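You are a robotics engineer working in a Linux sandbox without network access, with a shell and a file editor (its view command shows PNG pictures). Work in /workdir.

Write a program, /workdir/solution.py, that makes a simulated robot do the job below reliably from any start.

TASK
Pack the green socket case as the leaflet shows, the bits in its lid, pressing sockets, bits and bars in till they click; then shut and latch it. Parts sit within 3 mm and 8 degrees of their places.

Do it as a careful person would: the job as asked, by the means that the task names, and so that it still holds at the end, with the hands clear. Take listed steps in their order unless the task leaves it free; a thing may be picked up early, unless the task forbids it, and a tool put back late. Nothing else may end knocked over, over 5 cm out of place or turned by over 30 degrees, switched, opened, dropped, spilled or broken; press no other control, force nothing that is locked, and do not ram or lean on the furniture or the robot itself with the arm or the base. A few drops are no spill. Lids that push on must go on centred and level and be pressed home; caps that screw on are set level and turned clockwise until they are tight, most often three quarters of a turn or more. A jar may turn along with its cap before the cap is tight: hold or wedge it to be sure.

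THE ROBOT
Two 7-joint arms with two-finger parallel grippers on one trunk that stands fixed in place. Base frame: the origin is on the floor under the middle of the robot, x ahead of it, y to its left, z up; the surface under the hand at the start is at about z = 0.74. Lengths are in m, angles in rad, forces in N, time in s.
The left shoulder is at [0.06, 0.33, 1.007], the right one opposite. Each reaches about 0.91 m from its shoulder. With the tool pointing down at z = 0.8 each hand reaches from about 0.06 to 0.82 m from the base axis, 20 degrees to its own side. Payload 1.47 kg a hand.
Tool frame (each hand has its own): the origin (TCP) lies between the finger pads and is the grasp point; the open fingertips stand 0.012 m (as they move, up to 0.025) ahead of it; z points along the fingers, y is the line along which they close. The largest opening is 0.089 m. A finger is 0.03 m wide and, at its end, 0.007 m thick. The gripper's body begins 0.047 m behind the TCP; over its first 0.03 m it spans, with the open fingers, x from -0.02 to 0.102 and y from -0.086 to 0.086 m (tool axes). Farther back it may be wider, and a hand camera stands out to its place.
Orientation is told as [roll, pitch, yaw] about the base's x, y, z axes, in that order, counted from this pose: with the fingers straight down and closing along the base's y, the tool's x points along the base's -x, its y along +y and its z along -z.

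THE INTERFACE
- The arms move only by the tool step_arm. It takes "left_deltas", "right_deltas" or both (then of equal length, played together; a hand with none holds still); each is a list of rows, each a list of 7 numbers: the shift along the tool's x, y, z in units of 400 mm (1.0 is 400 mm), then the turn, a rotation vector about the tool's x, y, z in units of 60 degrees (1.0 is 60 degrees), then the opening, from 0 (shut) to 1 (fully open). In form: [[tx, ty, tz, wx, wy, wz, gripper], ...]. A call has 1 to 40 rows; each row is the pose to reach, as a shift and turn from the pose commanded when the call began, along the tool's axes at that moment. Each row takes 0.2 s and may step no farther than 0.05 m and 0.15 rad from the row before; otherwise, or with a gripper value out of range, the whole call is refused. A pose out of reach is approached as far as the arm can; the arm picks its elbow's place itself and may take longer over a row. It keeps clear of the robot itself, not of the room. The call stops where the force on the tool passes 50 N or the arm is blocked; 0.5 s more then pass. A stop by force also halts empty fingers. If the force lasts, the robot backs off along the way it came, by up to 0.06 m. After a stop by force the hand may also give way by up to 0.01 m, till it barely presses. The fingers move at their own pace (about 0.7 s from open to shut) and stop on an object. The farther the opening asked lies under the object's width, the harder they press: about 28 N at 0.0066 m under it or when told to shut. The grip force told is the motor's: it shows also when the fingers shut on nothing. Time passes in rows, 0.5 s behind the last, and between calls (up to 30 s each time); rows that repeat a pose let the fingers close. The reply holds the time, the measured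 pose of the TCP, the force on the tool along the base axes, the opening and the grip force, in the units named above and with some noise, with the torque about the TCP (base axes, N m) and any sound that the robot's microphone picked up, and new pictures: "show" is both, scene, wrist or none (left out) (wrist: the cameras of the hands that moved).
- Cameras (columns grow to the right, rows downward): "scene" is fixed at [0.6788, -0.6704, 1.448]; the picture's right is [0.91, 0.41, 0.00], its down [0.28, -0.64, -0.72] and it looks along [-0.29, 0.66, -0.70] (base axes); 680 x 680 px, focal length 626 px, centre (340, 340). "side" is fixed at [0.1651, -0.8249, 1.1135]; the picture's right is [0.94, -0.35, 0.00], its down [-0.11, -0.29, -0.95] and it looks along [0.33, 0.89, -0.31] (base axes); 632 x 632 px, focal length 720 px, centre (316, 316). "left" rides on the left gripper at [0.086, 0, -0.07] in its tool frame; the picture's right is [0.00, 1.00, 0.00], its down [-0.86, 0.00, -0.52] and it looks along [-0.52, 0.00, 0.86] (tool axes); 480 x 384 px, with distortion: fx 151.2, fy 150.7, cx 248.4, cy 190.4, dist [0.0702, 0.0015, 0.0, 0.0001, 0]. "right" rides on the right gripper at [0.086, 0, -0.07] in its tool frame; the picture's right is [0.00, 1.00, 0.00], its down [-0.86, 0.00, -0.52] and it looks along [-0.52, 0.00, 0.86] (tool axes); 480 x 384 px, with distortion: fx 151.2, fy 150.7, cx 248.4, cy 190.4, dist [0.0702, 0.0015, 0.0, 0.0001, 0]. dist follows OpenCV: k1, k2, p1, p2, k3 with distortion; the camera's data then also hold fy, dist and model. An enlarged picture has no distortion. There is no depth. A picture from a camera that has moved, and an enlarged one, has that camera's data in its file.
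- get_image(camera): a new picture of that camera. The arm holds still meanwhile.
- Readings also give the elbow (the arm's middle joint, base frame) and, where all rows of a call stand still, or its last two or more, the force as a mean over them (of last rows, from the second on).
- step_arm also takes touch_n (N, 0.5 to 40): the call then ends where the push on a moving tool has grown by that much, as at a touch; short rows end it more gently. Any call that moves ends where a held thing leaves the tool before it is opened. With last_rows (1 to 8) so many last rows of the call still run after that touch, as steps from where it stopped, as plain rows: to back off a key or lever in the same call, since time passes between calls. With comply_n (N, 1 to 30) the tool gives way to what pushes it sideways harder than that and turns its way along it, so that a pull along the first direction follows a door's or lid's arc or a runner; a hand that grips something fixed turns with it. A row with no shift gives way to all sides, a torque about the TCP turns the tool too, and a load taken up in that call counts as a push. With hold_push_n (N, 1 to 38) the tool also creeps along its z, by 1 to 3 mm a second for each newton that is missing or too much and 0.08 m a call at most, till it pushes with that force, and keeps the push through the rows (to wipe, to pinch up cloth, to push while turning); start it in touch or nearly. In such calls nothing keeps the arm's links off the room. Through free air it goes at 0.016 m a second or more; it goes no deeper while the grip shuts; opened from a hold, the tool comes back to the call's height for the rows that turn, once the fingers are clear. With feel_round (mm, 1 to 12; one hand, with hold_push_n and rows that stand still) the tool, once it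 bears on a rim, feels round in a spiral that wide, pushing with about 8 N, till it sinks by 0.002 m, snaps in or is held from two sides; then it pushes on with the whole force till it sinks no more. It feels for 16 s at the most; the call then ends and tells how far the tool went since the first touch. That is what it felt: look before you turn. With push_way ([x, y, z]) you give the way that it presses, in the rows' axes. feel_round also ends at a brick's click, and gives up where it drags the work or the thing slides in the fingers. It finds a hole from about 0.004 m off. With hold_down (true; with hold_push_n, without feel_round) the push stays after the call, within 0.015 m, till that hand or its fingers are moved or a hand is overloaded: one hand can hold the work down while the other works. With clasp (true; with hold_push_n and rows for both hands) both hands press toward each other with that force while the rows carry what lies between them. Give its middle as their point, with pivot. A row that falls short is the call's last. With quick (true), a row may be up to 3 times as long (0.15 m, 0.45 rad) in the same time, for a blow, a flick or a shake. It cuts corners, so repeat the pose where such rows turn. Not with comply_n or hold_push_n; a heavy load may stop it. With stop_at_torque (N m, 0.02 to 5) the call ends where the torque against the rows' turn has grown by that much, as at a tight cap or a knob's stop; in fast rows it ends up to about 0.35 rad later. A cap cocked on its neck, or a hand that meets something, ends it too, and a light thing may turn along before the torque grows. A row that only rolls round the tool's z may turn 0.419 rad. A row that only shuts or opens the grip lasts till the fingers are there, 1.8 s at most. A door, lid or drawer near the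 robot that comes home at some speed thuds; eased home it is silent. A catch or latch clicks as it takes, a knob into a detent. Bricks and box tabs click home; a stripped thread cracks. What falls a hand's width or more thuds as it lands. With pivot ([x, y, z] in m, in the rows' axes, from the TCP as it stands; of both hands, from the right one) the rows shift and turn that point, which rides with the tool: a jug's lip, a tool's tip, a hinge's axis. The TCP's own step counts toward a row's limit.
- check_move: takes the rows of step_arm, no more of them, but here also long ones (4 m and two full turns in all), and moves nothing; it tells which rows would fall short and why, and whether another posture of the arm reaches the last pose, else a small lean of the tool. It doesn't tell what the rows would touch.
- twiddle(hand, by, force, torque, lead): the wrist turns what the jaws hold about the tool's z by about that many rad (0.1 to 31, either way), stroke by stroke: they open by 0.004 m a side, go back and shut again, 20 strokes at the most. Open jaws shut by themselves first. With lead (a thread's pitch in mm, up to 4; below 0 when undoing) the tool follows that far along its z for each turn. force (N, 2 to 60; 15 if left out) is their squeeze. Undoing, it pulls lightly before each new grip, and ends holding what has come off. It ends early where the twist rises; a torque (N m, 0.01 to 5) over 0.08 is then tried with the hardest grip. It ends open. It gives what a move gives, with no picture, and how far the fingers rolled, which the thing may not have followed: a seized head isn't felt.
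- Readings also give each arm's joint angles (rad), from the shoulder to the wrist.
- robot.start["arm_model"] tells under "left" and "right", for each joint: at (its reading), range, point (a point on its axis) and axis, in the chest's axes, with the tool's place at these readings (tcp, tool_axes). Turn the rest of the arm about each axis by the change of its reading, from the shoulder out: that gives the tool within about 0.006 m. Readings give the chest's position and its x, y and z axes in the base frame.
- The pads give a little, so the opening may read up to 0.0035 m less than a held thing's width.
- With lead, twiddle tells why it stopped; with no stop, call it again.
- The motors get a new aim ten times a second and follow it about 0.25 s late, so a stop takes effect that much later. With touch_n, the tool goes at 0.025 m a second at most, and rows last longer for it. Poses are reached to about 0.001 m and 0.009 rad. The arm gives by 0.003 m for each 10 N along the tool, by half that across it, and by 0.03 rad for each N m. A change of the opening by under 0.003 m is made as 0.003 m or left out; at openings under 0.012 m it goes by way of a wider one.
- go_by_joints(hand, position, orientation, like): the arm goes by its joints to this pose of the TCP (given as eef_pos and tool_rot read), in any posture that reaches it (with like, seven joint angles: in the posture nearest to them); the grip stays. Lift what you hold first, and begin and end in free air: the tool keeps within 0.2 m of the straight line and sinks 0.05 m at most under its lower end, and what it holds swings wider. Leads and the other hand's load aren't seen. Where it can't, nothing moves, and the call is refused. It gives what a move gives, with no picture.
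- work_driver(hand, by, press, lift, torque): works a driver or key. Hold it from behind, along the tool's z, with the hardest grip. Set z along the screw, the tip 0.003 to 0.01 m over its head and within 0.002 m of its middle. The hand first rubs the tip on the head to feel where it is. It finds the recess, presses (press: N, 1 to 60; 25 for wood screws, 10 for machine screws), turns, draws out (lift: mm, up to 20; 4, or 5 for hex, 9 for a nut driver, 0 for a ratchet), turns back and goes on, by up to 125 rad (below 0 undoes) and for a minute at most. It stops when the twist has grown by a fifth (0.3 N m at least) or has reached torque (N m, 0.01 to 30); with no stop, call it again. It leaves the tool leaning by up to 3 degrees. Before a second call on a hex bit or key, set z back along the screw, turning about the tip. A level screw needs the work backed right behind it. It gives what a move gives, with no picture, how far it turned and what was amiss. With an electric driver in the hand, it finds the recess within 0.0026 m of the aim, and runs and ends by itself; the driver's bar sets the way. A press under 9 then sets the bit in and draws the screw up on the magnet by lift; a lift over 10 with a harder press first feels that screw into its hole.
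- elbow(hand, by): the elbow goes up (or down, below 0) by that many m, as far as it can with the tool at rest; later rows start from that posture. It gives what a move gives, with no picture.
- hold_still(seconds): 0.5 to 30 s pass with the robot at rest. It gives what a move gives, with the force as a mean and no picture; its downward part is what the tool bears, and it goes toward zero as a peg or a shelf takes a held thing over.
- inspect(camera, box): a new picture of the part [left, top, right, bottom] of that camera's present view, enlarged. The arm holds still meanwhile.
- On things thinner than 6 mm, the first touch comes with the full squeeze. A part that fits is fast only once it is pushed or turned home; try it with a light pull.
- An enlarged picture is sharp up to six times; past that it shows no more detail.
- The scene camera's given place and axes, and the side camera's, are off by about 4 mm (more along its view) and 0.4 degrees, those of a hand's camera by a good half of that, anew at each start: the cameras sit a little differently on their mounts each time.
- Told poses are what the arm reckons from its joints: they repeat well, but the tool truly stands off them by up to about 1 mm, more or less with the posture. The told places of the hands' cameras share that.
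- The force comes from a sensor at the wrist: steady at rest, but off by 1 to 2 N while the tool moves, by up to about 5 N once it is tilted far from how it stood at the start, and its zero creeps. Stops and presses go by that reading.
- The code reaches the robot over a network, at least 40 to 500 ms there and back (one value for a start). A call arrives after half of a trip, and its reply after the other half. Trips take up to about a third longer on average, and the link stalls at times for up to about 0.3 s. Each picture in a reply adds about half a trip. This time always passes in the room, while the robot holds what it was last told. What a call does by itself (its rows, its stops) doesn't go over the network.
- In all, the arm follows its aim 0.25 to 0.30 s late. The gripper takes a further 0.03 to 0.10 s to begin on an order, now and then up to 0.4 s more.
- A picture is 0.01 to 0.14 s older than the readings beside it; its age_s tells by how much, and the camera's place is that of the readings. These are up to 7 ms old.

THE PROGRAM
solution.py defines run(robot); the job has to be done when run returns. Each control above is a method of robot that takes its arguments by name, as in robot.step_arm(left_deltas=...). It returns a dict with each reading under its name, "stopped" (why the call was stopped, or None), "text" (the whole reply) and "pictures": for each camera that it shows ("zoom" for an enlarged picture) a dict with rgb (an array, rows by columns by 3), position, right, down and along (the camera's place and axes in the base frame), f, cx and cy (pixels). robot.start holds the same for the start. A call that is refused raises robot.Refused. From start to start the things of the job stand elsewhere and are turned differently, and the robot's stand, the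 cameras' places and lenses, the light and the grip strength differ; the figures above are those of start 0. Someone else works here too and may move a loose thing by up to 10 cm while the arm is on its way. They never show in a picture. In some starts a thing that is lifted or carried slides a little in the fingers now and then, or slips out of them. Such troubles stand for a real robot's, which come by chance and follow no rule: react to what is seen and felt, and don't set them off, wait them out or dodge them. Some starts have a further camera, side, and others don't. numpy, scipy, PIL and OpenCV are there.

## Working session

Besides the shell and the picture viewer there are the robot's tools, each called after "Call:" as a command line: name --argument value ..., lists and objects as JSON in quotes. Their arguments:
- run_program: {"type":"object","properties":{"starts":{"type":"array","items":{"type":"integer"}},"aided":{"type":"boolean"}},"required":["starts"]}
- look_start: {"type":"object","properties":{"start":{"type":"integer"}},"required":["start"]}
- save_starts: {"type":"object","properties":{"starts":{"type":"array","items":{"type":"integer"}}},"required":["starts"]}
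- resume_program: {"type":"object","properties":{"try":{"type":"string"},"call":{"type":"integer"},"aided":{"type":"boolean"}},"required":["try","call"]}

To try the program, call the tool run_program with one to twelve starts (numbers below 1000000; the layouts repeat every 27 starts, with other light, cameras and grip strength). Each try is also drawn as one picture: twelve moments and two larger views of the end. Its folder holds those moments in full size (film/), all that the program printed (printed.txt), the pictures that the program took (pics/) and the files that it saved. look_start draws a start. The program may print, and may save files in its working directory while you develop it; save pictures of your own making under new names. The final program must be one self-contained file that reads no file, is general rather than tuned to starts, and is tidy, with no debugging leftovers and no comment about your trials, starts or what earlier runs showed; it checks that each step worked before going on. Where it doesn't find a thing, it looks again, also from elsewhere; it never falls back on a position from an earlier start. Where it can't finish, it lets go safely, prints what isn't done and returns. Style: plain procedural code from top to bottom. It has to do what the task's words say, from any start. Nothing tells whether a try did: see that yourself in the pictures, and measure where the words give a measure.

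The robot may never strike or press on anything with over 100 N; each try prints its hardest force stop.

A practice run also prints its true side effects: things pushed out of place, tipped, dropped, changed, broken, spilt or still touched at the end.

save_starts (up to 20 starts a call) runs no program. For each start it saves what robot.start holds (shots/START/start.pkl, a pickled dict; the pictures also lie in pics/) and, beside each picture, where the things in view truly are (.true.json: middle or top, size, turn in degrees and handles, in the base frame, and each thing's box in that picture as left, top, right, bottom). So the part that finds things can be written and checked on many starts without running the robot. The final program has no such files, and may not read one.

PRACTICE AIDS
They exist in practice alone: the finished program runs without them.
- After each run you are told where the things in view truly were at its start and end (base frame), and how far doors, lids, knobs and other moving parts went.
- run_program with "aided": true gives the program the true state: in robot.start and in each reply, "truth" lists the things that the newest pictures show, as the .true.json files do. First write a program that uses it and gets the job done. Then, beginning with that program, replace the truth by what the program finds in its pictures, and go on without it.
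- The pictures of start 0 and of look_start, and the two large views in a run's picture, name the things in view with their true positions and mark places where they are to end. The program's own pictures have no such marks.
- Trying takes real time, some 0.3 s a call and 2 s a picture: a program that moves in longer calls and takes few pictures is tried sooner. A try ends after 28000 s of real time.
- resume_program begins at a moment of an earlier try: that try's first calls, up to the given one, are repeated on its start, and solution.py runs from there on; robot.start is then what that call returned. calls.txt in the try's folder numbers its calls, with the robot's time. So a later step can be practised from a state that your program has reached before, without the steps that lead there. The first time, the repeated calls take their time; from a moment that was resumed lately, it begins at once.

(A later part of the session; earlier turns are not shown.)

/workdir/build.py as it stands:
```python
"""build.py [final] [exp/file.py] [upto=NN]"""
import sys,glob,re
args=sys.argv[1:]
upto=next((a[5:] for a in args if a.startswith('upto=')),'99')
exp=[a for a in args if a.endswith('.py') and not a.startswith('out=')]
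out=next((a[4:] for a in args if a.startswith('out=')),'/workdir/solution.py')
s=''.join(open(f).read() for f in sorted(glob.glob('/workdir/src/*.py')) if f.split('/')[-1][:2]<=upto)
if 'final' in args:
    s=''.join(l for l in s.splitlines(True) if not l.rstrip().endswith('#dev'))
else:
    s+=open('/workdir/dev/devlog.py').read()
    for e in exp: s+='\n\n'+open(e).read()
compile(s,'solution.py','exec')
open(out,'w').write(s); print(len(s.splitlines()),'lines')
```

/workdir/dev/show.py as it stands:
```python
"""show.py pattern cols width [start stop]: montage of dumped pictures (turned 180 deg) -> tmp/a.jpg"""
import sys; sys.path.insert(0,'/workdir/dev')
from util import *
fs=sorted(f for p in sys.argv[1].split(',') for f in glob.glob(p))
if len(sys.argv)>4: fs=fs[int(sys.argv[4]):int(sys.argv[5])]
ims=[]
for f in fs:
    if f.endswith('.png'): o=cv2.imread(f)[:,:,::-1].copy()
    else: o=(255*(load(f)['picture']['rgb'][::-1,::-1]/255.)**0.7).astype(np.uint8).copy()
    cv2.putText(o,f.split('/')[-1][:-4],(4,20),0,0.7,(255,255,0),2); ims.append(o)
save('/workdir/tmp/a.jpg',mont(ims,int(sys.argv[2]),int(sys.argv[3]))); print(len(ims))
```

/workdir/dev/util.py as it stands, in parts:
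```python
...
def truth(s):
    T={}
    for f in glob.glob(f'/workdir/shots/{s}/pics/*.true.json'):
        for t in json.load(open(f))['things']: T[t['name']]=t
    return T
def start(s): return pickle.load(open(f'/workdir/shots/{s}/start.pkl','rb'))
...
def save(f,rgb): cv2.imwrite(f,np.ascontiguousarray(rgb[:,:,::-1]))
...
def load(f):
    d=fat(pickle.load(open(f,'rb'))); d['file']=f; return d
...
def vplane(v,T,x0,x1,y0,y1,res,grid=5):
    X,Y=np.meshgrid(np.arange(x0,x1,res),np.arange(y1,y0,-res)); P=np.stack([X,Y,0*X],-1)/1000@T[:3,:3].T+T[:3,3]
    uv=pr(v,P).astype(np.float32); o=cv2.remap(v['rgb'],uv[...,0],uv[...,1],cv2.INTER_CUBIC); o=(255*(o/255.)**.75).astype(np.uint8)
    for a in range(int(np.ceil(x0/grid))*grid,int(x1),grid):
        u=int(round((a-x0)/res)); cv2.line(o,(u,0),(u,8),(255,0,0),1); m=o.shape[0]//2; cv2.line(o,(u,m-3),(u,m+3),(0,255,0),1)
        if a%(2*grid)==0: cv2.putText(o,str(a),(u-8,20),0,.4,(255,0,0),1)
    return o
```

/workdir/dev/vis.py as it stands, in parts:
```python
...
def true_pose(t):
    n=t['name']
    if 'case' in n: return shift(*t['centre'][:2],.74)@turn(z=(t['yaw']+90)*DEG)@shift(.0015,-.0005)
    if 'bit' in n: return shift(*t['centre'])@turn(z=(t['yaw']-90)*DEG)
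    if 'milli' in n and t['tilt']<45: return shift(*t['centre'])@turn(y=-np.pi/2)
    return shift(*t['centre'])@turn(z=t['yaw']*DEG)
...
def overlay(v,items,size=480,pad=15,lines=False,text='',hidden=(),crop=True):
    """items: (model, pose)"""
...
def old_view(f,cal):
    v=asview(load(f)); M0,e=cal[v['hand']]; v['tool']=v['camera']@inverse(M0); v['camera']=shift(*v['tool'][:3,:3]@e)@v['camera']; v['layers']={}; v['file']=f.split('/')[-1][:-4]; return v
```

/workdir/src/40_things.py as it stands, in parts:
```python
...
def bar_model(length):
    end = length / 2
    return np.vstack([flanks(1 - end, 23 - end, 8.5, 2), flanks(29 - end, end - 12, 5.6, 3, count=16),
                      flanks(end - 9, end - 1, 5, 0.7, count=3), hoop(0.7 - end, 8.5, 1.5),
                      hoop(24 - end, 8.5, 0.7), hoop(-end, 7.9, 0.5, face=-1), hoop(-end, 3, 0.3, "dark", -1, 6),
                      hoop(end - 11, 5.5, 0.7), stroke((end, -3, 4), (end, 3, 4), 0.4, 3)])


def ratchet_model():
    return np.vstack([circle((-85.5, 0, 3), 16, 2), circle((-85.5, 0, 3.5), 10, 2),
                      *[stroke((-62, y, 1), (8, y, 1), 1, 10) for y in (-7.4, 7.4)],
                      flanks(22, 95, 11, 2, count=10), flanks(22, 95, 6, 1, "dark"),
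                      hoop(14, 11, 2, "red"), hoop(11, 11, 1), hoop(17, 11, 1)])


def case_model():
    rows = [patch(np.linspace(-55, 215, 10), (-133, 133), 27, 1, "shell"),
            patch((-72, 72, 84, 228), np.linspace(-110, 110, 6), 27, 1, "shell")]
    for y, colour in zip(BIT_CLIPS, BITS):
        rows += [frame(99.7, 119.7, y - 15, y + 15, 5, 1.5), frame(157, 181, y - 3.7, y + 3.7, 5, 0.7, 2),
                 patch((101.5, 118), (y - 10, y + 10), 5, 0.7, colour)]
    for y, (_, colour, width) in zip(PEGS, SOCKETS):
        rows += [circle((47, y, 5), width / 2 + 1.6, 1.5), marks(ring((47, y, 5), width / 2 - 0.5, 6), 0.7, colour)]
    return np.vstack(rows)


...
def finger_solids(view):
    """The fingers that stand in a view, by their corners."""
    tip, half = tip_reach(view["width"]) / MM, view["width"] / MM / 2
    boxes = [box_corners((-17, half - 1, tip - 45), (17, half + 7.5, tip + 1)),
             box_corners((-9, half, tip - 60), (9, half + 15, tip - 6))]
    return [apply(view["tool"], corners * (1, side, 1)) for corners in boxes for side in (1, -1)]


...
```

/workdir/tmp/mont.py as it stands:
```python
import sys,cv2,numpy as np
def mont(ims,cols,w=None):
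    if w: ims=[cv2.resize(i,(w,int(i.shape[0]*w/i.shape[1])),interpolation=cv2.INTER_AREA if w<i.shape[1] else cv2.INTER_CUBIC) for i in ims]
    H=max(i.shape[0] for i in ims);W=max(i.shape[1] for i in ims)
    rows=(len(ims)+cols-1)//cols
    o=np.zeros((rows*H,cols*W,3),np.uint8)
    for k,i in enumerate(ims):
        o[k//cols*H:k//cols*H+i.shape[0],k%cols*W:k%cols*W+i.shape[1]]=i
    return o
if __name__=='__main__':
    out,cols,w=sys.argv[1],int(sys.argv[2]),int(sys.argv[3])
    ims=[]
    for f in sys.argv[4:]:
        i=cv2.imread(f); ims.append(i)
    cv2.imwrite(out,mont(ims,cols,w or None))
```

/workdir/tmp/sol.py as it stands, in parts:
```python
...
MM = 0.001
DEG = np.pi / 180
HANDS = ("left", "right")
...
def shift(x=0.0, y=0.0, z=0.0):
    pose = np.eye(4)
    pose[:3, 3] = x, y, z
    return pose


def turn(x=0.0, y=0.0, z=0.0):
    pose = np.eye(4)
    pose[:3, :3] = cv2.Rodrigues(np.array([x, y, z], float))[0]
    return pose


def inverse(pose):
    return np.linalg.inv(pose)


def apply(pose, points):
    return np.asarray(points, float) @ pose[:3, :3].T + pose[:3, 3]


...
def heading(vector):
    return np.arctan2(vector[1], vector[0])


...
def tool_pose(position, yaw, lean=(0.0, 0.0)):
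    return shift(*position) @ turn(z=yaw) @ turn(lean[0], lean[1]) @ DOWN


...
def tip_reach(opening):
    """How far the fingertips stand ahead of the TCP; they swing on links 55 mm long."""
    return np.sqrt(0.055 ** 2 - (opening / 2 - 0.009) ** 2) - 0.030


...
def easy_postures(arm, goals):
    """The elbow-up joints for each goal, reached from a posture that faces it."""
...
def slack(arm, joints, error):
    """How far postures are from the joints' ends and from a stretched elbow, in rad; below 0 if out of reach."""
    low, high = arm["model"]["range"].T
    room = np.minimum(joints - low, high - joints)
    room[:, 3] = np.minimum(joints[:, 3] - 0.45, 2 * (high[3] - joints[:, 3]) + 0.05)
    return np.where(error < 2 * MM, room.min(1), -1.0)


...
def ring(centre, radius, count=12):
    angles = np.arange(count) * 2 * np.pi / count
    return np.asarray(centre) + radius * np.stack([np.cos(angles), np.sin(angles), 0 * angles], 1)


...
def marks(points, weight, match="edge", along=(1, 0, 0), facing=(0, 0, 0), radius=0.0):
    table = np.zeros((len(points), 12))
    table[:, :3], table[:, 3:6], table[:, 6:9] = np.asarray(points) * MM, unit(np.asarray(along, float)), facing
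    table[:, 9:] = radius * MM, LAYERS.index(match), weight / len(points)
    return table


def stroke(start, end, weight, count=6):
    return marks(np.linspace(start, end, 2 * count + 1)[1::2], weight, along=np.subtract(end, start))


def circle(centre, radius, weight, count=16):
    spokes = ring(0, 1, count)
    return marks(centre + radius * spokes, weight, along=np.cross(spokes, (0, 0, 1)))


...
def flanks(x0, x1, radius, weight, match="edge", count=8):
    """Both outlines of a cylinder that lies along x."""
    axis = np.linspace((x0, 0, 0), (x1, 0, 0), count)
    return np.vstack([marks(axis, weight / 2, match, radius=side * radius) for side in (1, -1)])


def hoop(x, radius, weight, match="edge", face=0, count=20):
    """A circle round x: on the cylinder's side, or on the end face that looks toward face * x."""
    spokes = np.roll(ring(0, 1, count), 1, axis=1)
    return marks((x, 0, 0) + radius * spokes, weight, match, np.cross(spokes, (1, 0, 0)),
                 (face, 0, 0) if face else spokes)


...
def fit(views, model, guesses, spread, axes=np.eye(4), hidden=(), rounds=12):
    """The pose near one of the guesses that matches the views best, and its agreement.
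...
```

View /workdir/tmp/a.jpg

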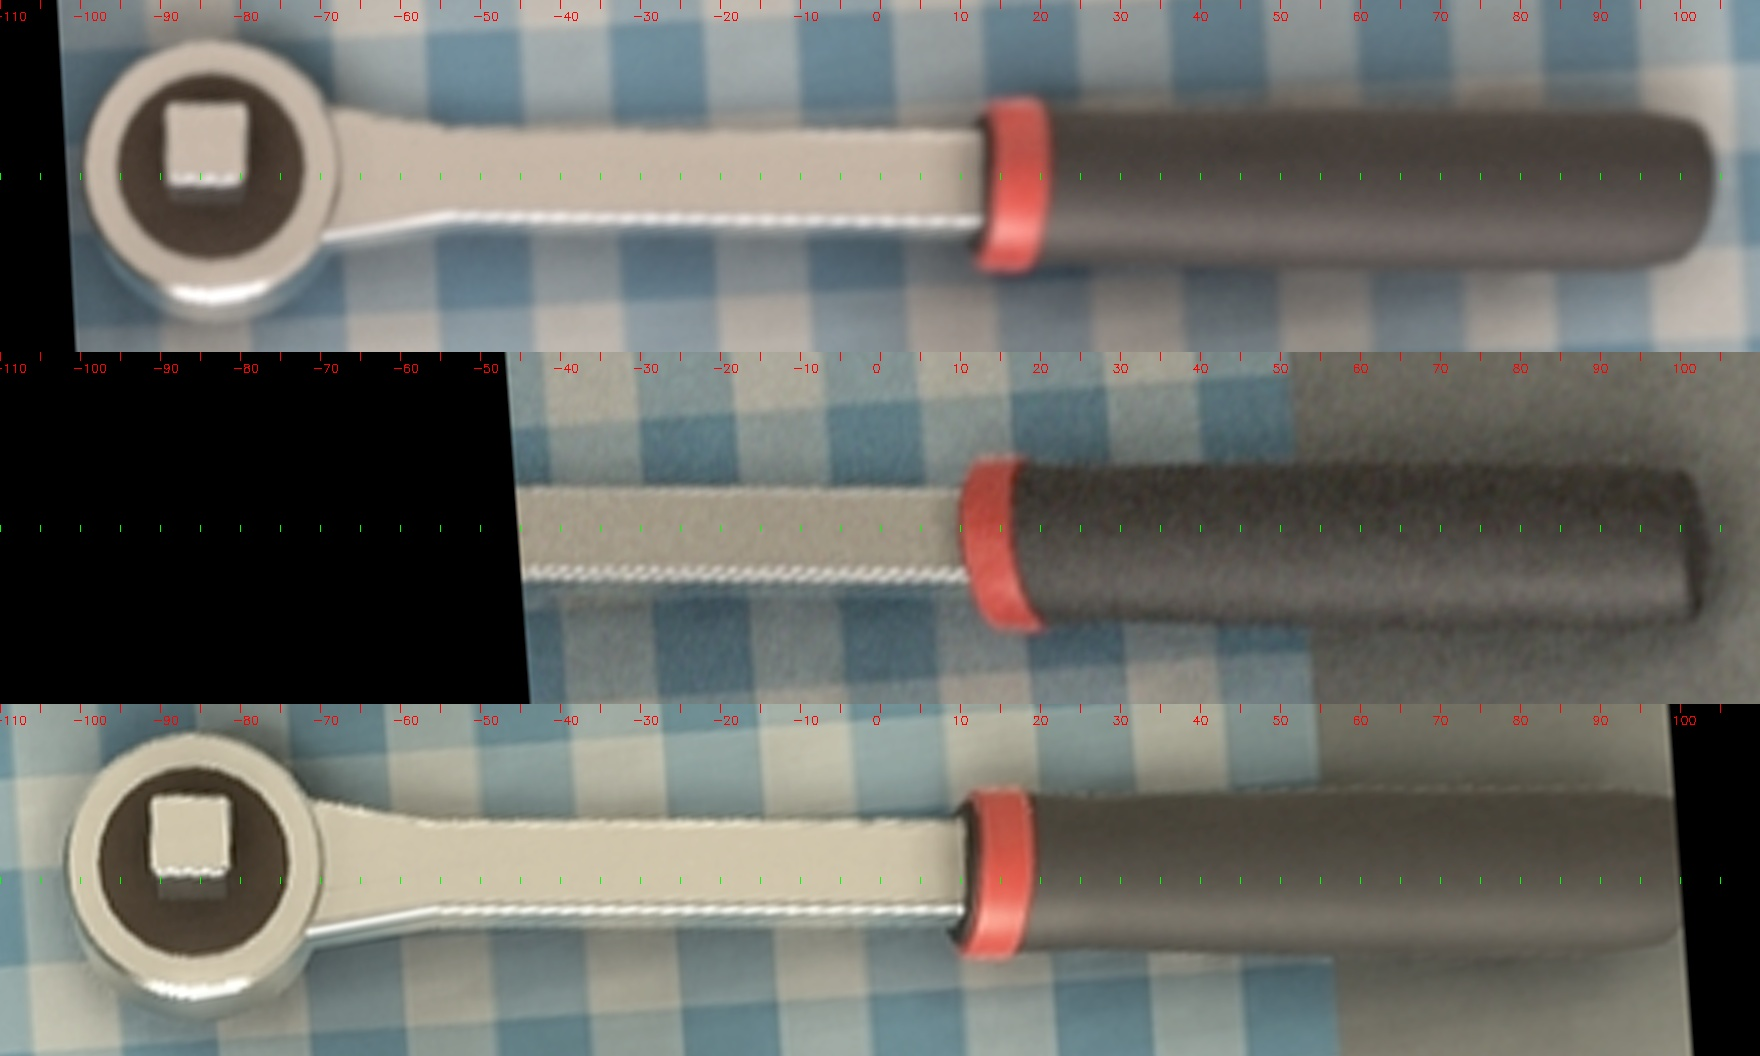

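```bash
cd /workdir && python3 - <<'E'
p='src/40_things.py'; s=open(p).read()
a=s.index('def ratchet_model'); b=s.index('def case_model')
s=s[:a]+'''def ratchet_model():
    handle = np.vstack([flanks(22, 92, 9.7, 2, count=10), flanks(22, 92, 5, 1, "dark"), hoop(14.5, 10.4, 2, "red"),
                        hoop(11.4, 10.4, 1.5), hoop(17.9, 10.4, 1.5)])
    handle[:, 2] -= 3.3 * MM
    return np.vstack([handle, circle((-85.5, 0, 3), 15.7, 1.5), circle((-85.5, 0, 3.5), 11.7, 2),
                      marks(ring((-85.5, 0, 3.5), 9.5), 1, "dark"),
                      *[stroke((-55, y, -1), (8, y, -1), 0.7, 10) for y in (-5.7, 5.7)]])


'''+s[b:]
open(p,'w').write(s)
E
cat > tmp/b1.py <<'E'
import sys; sys.path.insert(0,'/workdir/dev')
from vis import *
cal=pickle.load(open('tmp/cal0.pkl','rb')); ims=[]; pl=[]
for f,L,p,hd in (('0009_pre',75,(.551,-.241),-101),('0124_pre',150,(.681,.31),-177),('0074_pre',0,(.607,-.206),-93)):
    v=old_view(f'runs/009_start0/d{f}.pkl',cal); m=bar_model(L) if L else ratchet_model()
    T,sc=fit([v],m,[shift(*p,.7475 if L else .753)@turn(z=hd*DEG)]*8,(4,4,0,0,0,3),hidden=finger_solids(v)); print(T[:3,3]*1000,heading(T[:,0])/DEG,sc,apply(inverse(T),v['camera'][:3,3])*1000)
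    ims.append(overlay(v,[(m,T)],620,text='%.2f'%sc,lines=False))
    if L: pl.append(vplane(v,T,-80,80,-12,12,160/1860))
    v2=old_view(glob.glob('runs/009_start0/d%s_hover.pkl'%{75:'0018',150:'0132',0:'0082'}[L])[0],cal)
    G=v['tool'].copy(); G[2,3]-=.07; H=inverse(G)@T; H[1,3]=0
    T2,sc=fit([v2],m,[v2['tool']@H]*8,(2,.7,.5,0,1.5,2),v2['tool'],hidden=[]); H2=inverse(v2['tool'])@T2; print('   held',H[:3,3]*1000,H2[:3,3]*1000,H2[:3,0]/DEG,sc)
    ims.append(overlay(v2,[(m,T2)],620,text='%.2f'%sc))
save('tmp/a.jpg',np.vstack([mont(ims[0::2]+ims[1::2],3,620)]+[p[:,:1860] for p in pl]))
E
timeout 200 python3 tmp/b1.py
```

```text
[ 552.63 -241.89  747.5 ] -100.99272552859345 0.6194761885907276 [ 83.49   1.15 160.86]
   held [ 1.67  0.   19.81] [ 1.24  0.58 19.31] [57.25  1.8   1.26] 0.6670121036258316
[681.66 309.41 747.5 ] -176.66402837411948 0.6286603913587188 [ 80.14   4.11 159.53]
   held [ 4.05  0.   20.44] [ 5.62  0.07 20.26] [57.28  0.44 -0.86] 0.7240788869139415
[ 607.42 -206.6   753.  ] -93.59875475809332 0.7597041398044095 [-97.45  -1.39 155.15]
   held [-11.95   0.    14.45] [-12.37  -0.33  14.62] [-57.29  -0.65  -0.21] 0.7252078365625223
```

View /workdir/tmp/a.jpg

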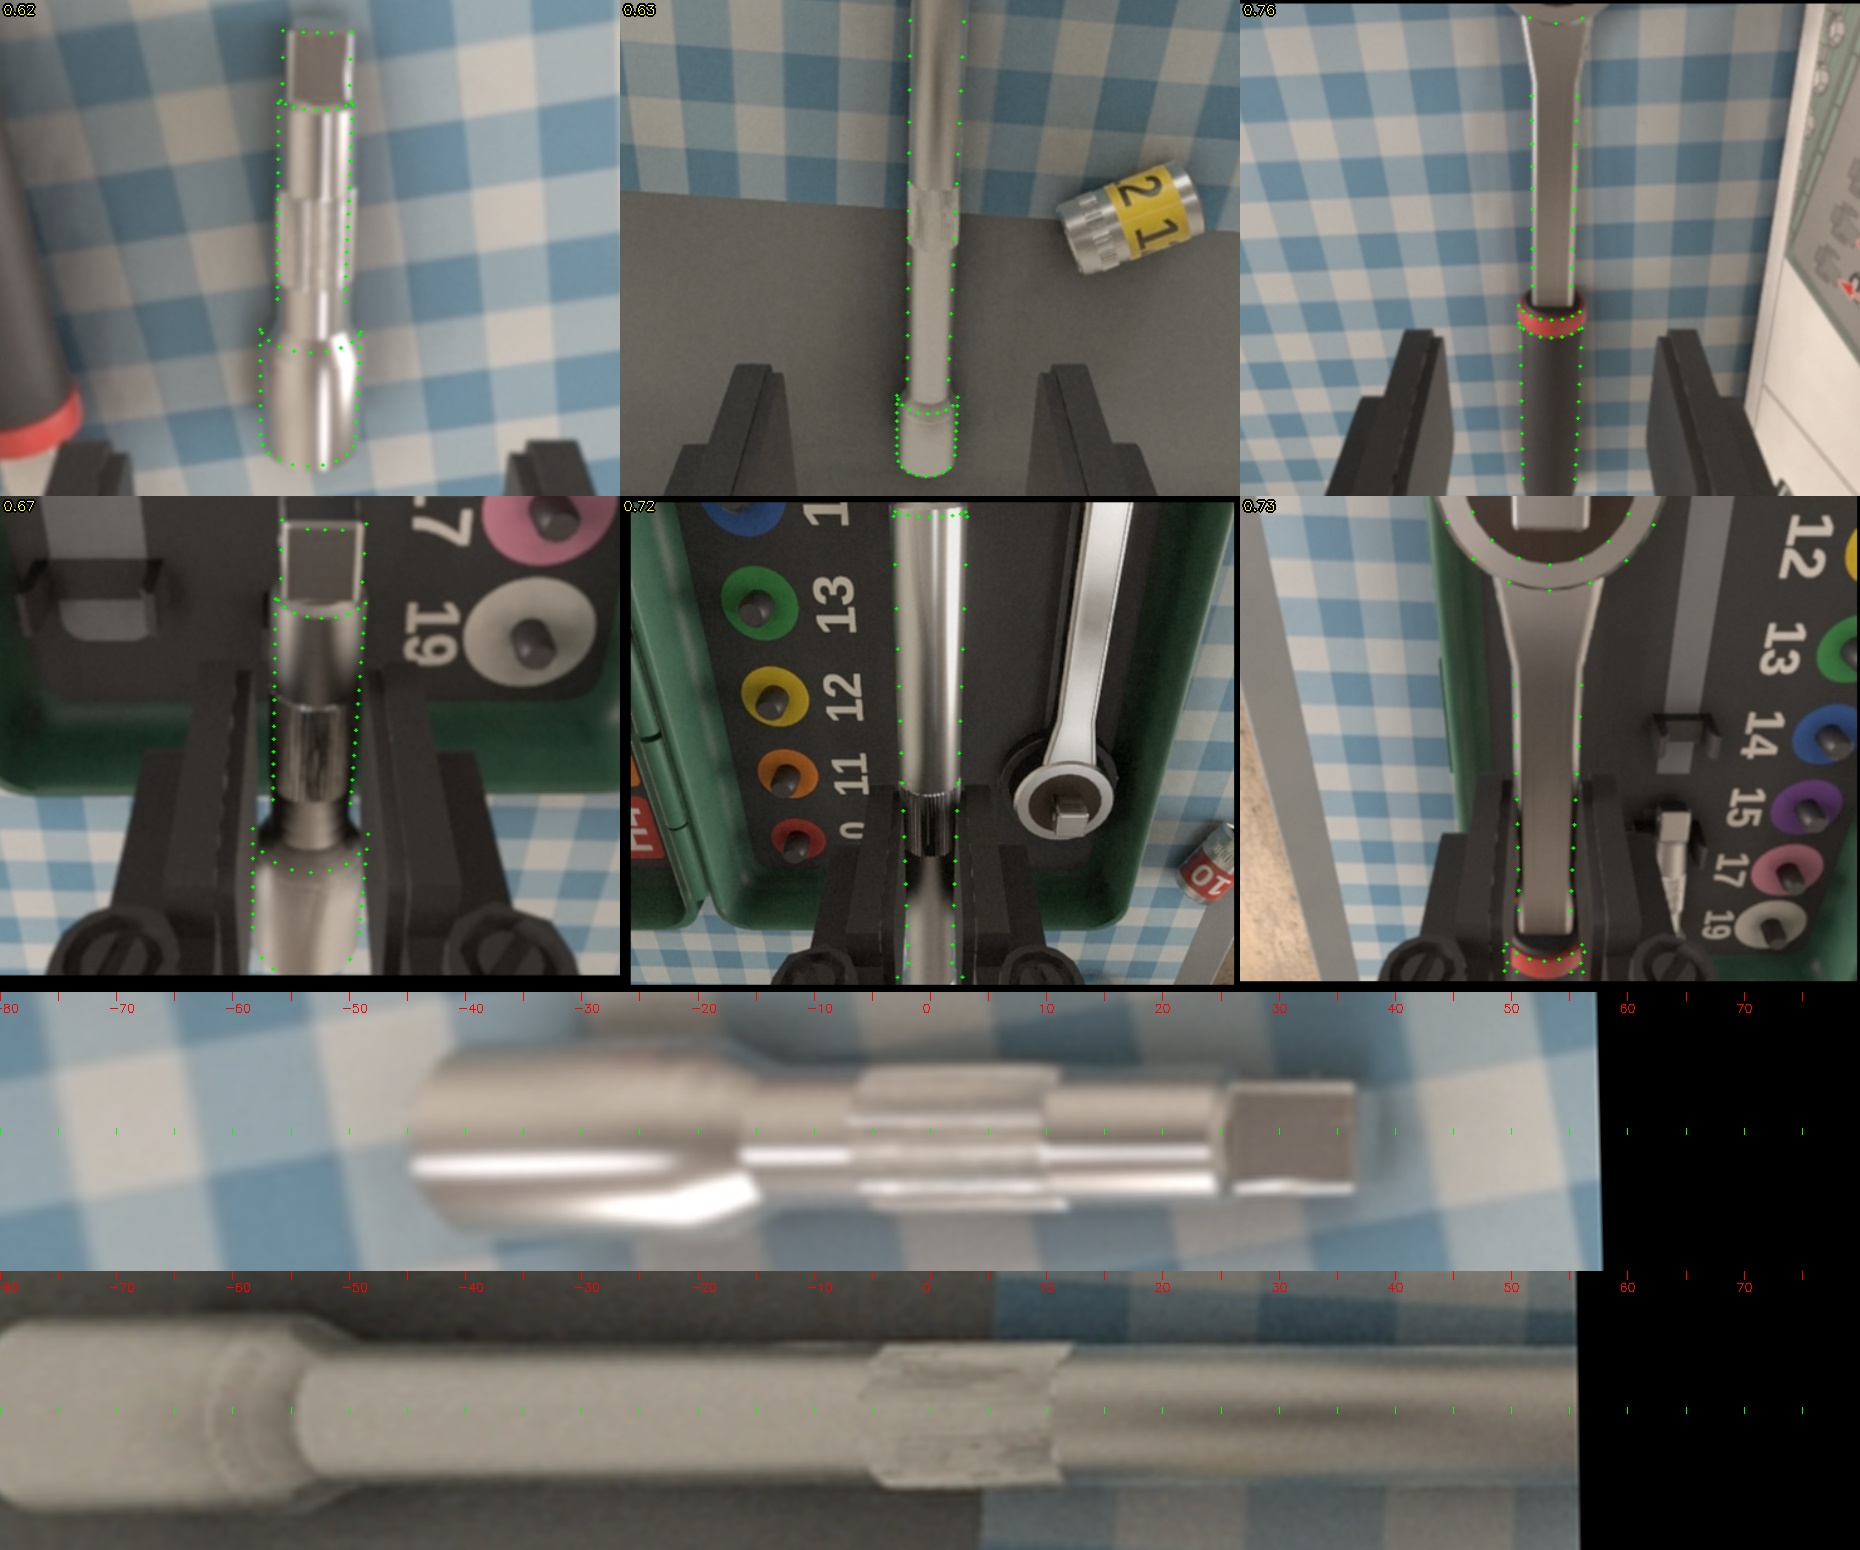

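```bash
cd /workdir && cat > tmp/l1.py <<'E'
import sys; sys.path.insert(0,'/workdir/dev')
from vis import *
def mkjob(s):
    st=start(s); chest=shift(*st['chest position']); chest[:3,:3]=np.array(st['chest axes']).T
    return {h:{'chest':chest,'model':{k:np.array(v,float) for k,v in st['arm_model'][h].items()}} for h in HANDS}
for s in range(27):
    job=mkjob(s); C=true_pose(truth(s)['green socket case'])
    def flap(lid, fold): return C @ shift(0.078, 0, 0.027) @ turn(y=-lid * DEG) @ shift(0.158, 0, -0.0045) @ turn(y=-fold * DEG)
    def tool(p, roll, w, depth, side,yaw,pitch): return shift(*p) @ turn(z=heading(C[:, 0])) @ turn(y=-roll * DEG) @ shift(side) @ tool_pose([0, 0, 0], yaw*DEG,(0,pitch*DEG))@shift(z=depth-tip_reach(w))
    R=[]
    for h in HANDS:
        for yaw in (90,-90):
            for pitch in (0,20,-20,40,-35):
                P=np.array([tool(apply(flap(l,np.interp(l,[0,140],[75,5])),[.025,0,0]),np.interp(l,[0,140],[-8,52]),.01,.01,0,yaw,pitch) for l in range(0,181,20)])
                q,e,_=easy_postures(job[h],P); k=slack(job[h],q,e); R.append((round(k.min(),2),int(k.argmin()),h[0],yaw,pitch))
    print(s,C[:2,3]*100,'upright',*max(r for r in R if r[4]==0),' best',*max(R))
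E
timeout 300 python3 tmp/l1.py
```

```text
0 [44.85  3.96] upright -0.05 0 l 90 0  best 0.6 0 l 90 20
1 [48.95  4.95] upright -1.0 0 r 90 0  best 0.16 9 l -90 -35
2 [47.44 11.23] upright -1.0 0 r 90 0  best 0.39 0 r -90 40
3 [49.65 10.44] upright -1.0 0 r 90 0  best -0.02 6 l 90 40
4 [49.25 -1.64] upright -1.0 0 r 90 0  best 0.22 0 l 90 40
5 [38.25 -0.56] upright 0.69 0 r -90 0  best 0.76 8 r -90 20
6 [52.64 -9.67] upright -1.0 0 r 90 0  best 0.17 0 r 90 -35
7 [ 44.05 -10.05] upright 0.5 0 r -90 0  best 0.5 0 r -90 0
8 [45.15 -4.04] upright -1.0 0 r 90 0  best 0.42 0 r -90 20
9 [50.25  2.46] upright -1.0 0 r 90 0  best 0.19 9 l 90 40
10 [50.65  7.54] upright -1.0 0 r 90 0  best -1.0 0 r 90 40
11 [49.75 -5.36] upright -1.0 0 r 90 0  best 0.18 9 r 90 -35
12 [41.35  4.74] upright 0.52 0 l 90 0  best 0.64 0 r -90 20
13 [46.54 -5.38] upright 0.27 0 r -90 0  best 0.74 0 r -90 20
14 [50.95  3.94] upright -1.0 0 r 90 0  best -1.0 0 r 90 40
15 [46.64 11.43] upright -1.0 0 r 90 0  best 0.41 9 r -90 40
16 [44.05 -5.05] upright 0.22 0 r -90 0  best 0.6 9 r -90 20
17 [43.85 -4.45] upright 0.16 0 r -90 0  best 0.59 9 r -90 20
18 [51.75 -4.34] upright -1.0 0 r 90 0  best -1.0 0 r 90 40
19 [43.05 -1.45] upright 0.06 0 r 90 0  best 0.64 0 r -90 20
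20 [48.95 -0.05] upright -1.0 0 r 90 0  best 0.2 0 r -90 40
21 [41.35  6.17] upright 0.74 0 l 90 0  best 0.74 0 l 90 0
22 [44.95 -8.65] upright 0.35 0 r -90 0  best 0.35 0 r -90 0
23 [49.45 -3.04] upright -1.0 0 r 90 0  best 0.05 0 l 90 40
24 [ 39.05 -11.46] upright 0.48 8 r -90 0  best 0.69 0 r -90 -20
25 [44.05  9.95] upright 0.5 0 l 90 0  best 0.5 0 l 90 0
26 [51.85 -0.05] upright -1.0 0 r 90 0  best -1.0 0 r 90 40
```

Call:
save_starts --starts '[27,28,54,57]'

```text
shots/27: start.pkl, pics/000_scene.true.json, pics/000_right.true.json, pics/000_left.true.json, pics/000_side.true.json
shots/28: start.pkl, pics/000_scene.true.json, pics/000_right.true.json, pics/000_left.true.json, pics/000_side.true.json
shots/54: start.pkl, pics/000_scene.true.json, pics/000_right.true.json, pics/000_left.true.json, pics/000_side.true.json
shots/57: start.pkl, pics/000_scene.true.json, pics/000_right.true.json, pics/000_left.true.json, pics/000_side.true.json
```

```bash
cd /workdir && cat > tmp/l2.py <<'E'
import sys; sys.path.insert(0,'/workdir/dev')
from util import *
for s in (0,27,54,1,28,3,57):
    t=truth(s); print(s,t['green socket case']['centre'],t['green socket case']['yaw'],t['large ratchet']['centre'],t.get('ten millimetre socket',{}).get('centre'),start(s)['left_eef_pos'])
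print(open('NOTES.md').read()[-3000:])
E
timeout 300 python3 tmp/l2.py; ls runs/011_start0 runs/010_start0 | tr '\n' ' '; timeout 100 python3 dev/show.py 'runs/011_start0/d*.pkl' 5 380
```

```text
0 [0.447, 0.04, 0.753] -88.0 [0.607, -0.206, 0.753] [0.329, 0.154, 0.748] [0.4245, 0.1849, 1.0038]
27 [0.447, 0.04, 0.753] -88.0 [0.607, -0.206, 0.753] [0.329, 0.154, 0.748] [0.3947, 0.2414, 1.0716]
54 [0.447, 0.04, 0.753] -88.0 [0.607, -0.206, 0.753] [0.329, 0.154, 0.748] [0.4887, 0.2158, 0.9985]
1 [0.488, 0.05, 0.753] -90.0 [0.66, -0.282, 0.753] [0.507, 0.253, 0.748] [0.4454, 0.2443, 0.9825]
28 [0.488, 0.05, 0.753] -90.0 [0.66, -0.282, 0.753] [0.507, 0.252, 0.748] [0.5416, 0.3489, 1.0191]
3 [0.495, 0.105, 0.753] -94.0 [0.681, -0.173, 0.753] [0.685, 0.358, 0.748] [0.4922, 0.207, 0.9861]
57 [0.495, 0.105, 0.753] -94.0 [0.681, -0.173, 0.753] [0.685, 0.358, 0.748] [0.4083, 0.2181, 1.0664]
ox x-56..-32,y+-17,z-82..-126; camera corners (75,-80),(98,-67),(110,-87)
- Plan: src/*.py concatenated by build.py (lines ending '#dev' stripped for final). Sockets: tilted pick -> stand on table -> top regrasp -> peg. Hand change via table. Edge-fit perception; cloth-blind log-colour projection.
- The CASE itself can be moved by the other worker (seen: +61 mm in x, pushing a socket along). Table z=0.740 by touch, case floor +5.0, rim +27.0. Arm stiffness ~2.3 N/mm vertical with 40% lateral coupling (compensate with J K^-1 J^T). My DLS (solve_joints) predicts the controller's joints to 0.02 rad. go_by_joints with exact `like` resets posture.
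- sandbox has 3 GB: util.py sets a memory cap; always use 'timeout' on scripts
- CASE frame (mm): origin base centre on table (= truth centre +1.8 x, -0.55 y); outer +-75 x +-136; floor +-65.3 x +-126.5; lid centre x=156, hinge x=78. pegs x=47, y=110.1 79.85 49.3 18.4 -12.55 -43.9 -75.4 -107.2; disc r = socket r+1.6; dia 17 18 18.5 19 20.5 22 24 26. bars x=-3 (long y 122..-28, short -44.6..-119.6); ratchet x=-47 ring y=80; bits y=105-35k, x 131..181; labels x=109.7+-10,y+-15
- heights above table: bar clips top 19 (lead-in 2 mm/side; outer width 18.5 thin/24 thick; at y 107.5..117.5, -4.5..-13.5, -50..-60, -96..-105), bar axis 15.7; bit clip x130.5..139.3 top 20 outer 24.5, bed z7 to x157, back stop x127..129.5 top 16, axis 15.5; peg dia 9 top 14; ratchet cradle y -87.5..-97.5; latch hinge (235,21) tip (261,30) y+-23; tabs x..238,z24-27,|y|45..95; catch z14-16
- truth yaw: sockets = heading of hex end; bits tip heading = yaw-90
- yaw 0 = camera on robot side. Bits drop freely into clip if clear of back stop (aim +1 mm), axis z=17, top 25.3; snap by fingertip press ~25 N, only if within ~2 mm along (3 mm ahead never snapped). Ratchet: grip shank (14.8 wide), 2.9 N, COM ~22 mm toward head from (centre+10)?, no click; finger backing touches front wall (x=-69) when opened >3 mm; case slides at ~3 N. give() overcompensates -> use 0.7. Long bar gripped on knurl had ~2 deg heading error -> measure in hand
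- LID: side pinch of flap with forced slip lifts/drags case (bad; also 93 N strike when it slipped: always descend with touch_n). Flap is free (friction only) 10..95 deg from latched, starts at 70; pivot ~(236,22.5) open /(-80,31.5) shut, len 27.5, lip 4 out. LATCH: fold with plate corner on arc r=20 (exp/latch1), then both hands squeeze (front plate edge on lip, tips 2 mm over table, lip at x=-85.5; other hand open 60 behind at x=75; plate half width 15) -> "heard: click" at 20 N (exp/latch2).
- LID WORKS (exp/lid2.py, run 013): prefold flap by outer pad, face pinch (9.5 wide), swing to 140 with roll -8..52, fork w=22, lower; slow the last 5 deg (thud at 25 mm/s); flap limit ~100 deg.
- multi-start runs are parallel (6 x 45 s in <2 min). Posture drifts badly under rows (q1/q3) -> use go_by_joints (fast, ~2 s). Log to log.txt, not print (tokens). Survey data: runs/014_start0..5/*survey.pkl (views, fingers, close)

runs/010_start0: calls.txt d0004_pre.pkl d0009_s.pkl d0012_s30.pkl d0013_w.pkl d0016_s60.pkl d0017_w.pkl d0020_s90.pkl d0021_w.pkl d0024_s120.pkl d0025_w.pkl d0028_s150.pkl d0029_w.pkl d0032_s180.pkl d0033_w.pkl d0035_open.pkl d0037_w.pkl d0038_open.pkl film film.png pics printed.txt solution.py  runs/011_start0: calls.txt d0014_s25.pkl d0018_s55.pkl d0021_s75.pkl d0023_s85.pkl d0046_end.pkl d0050_w.pkl d0051_end.pkl film film.png pics printed.txt solution.py 7
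```

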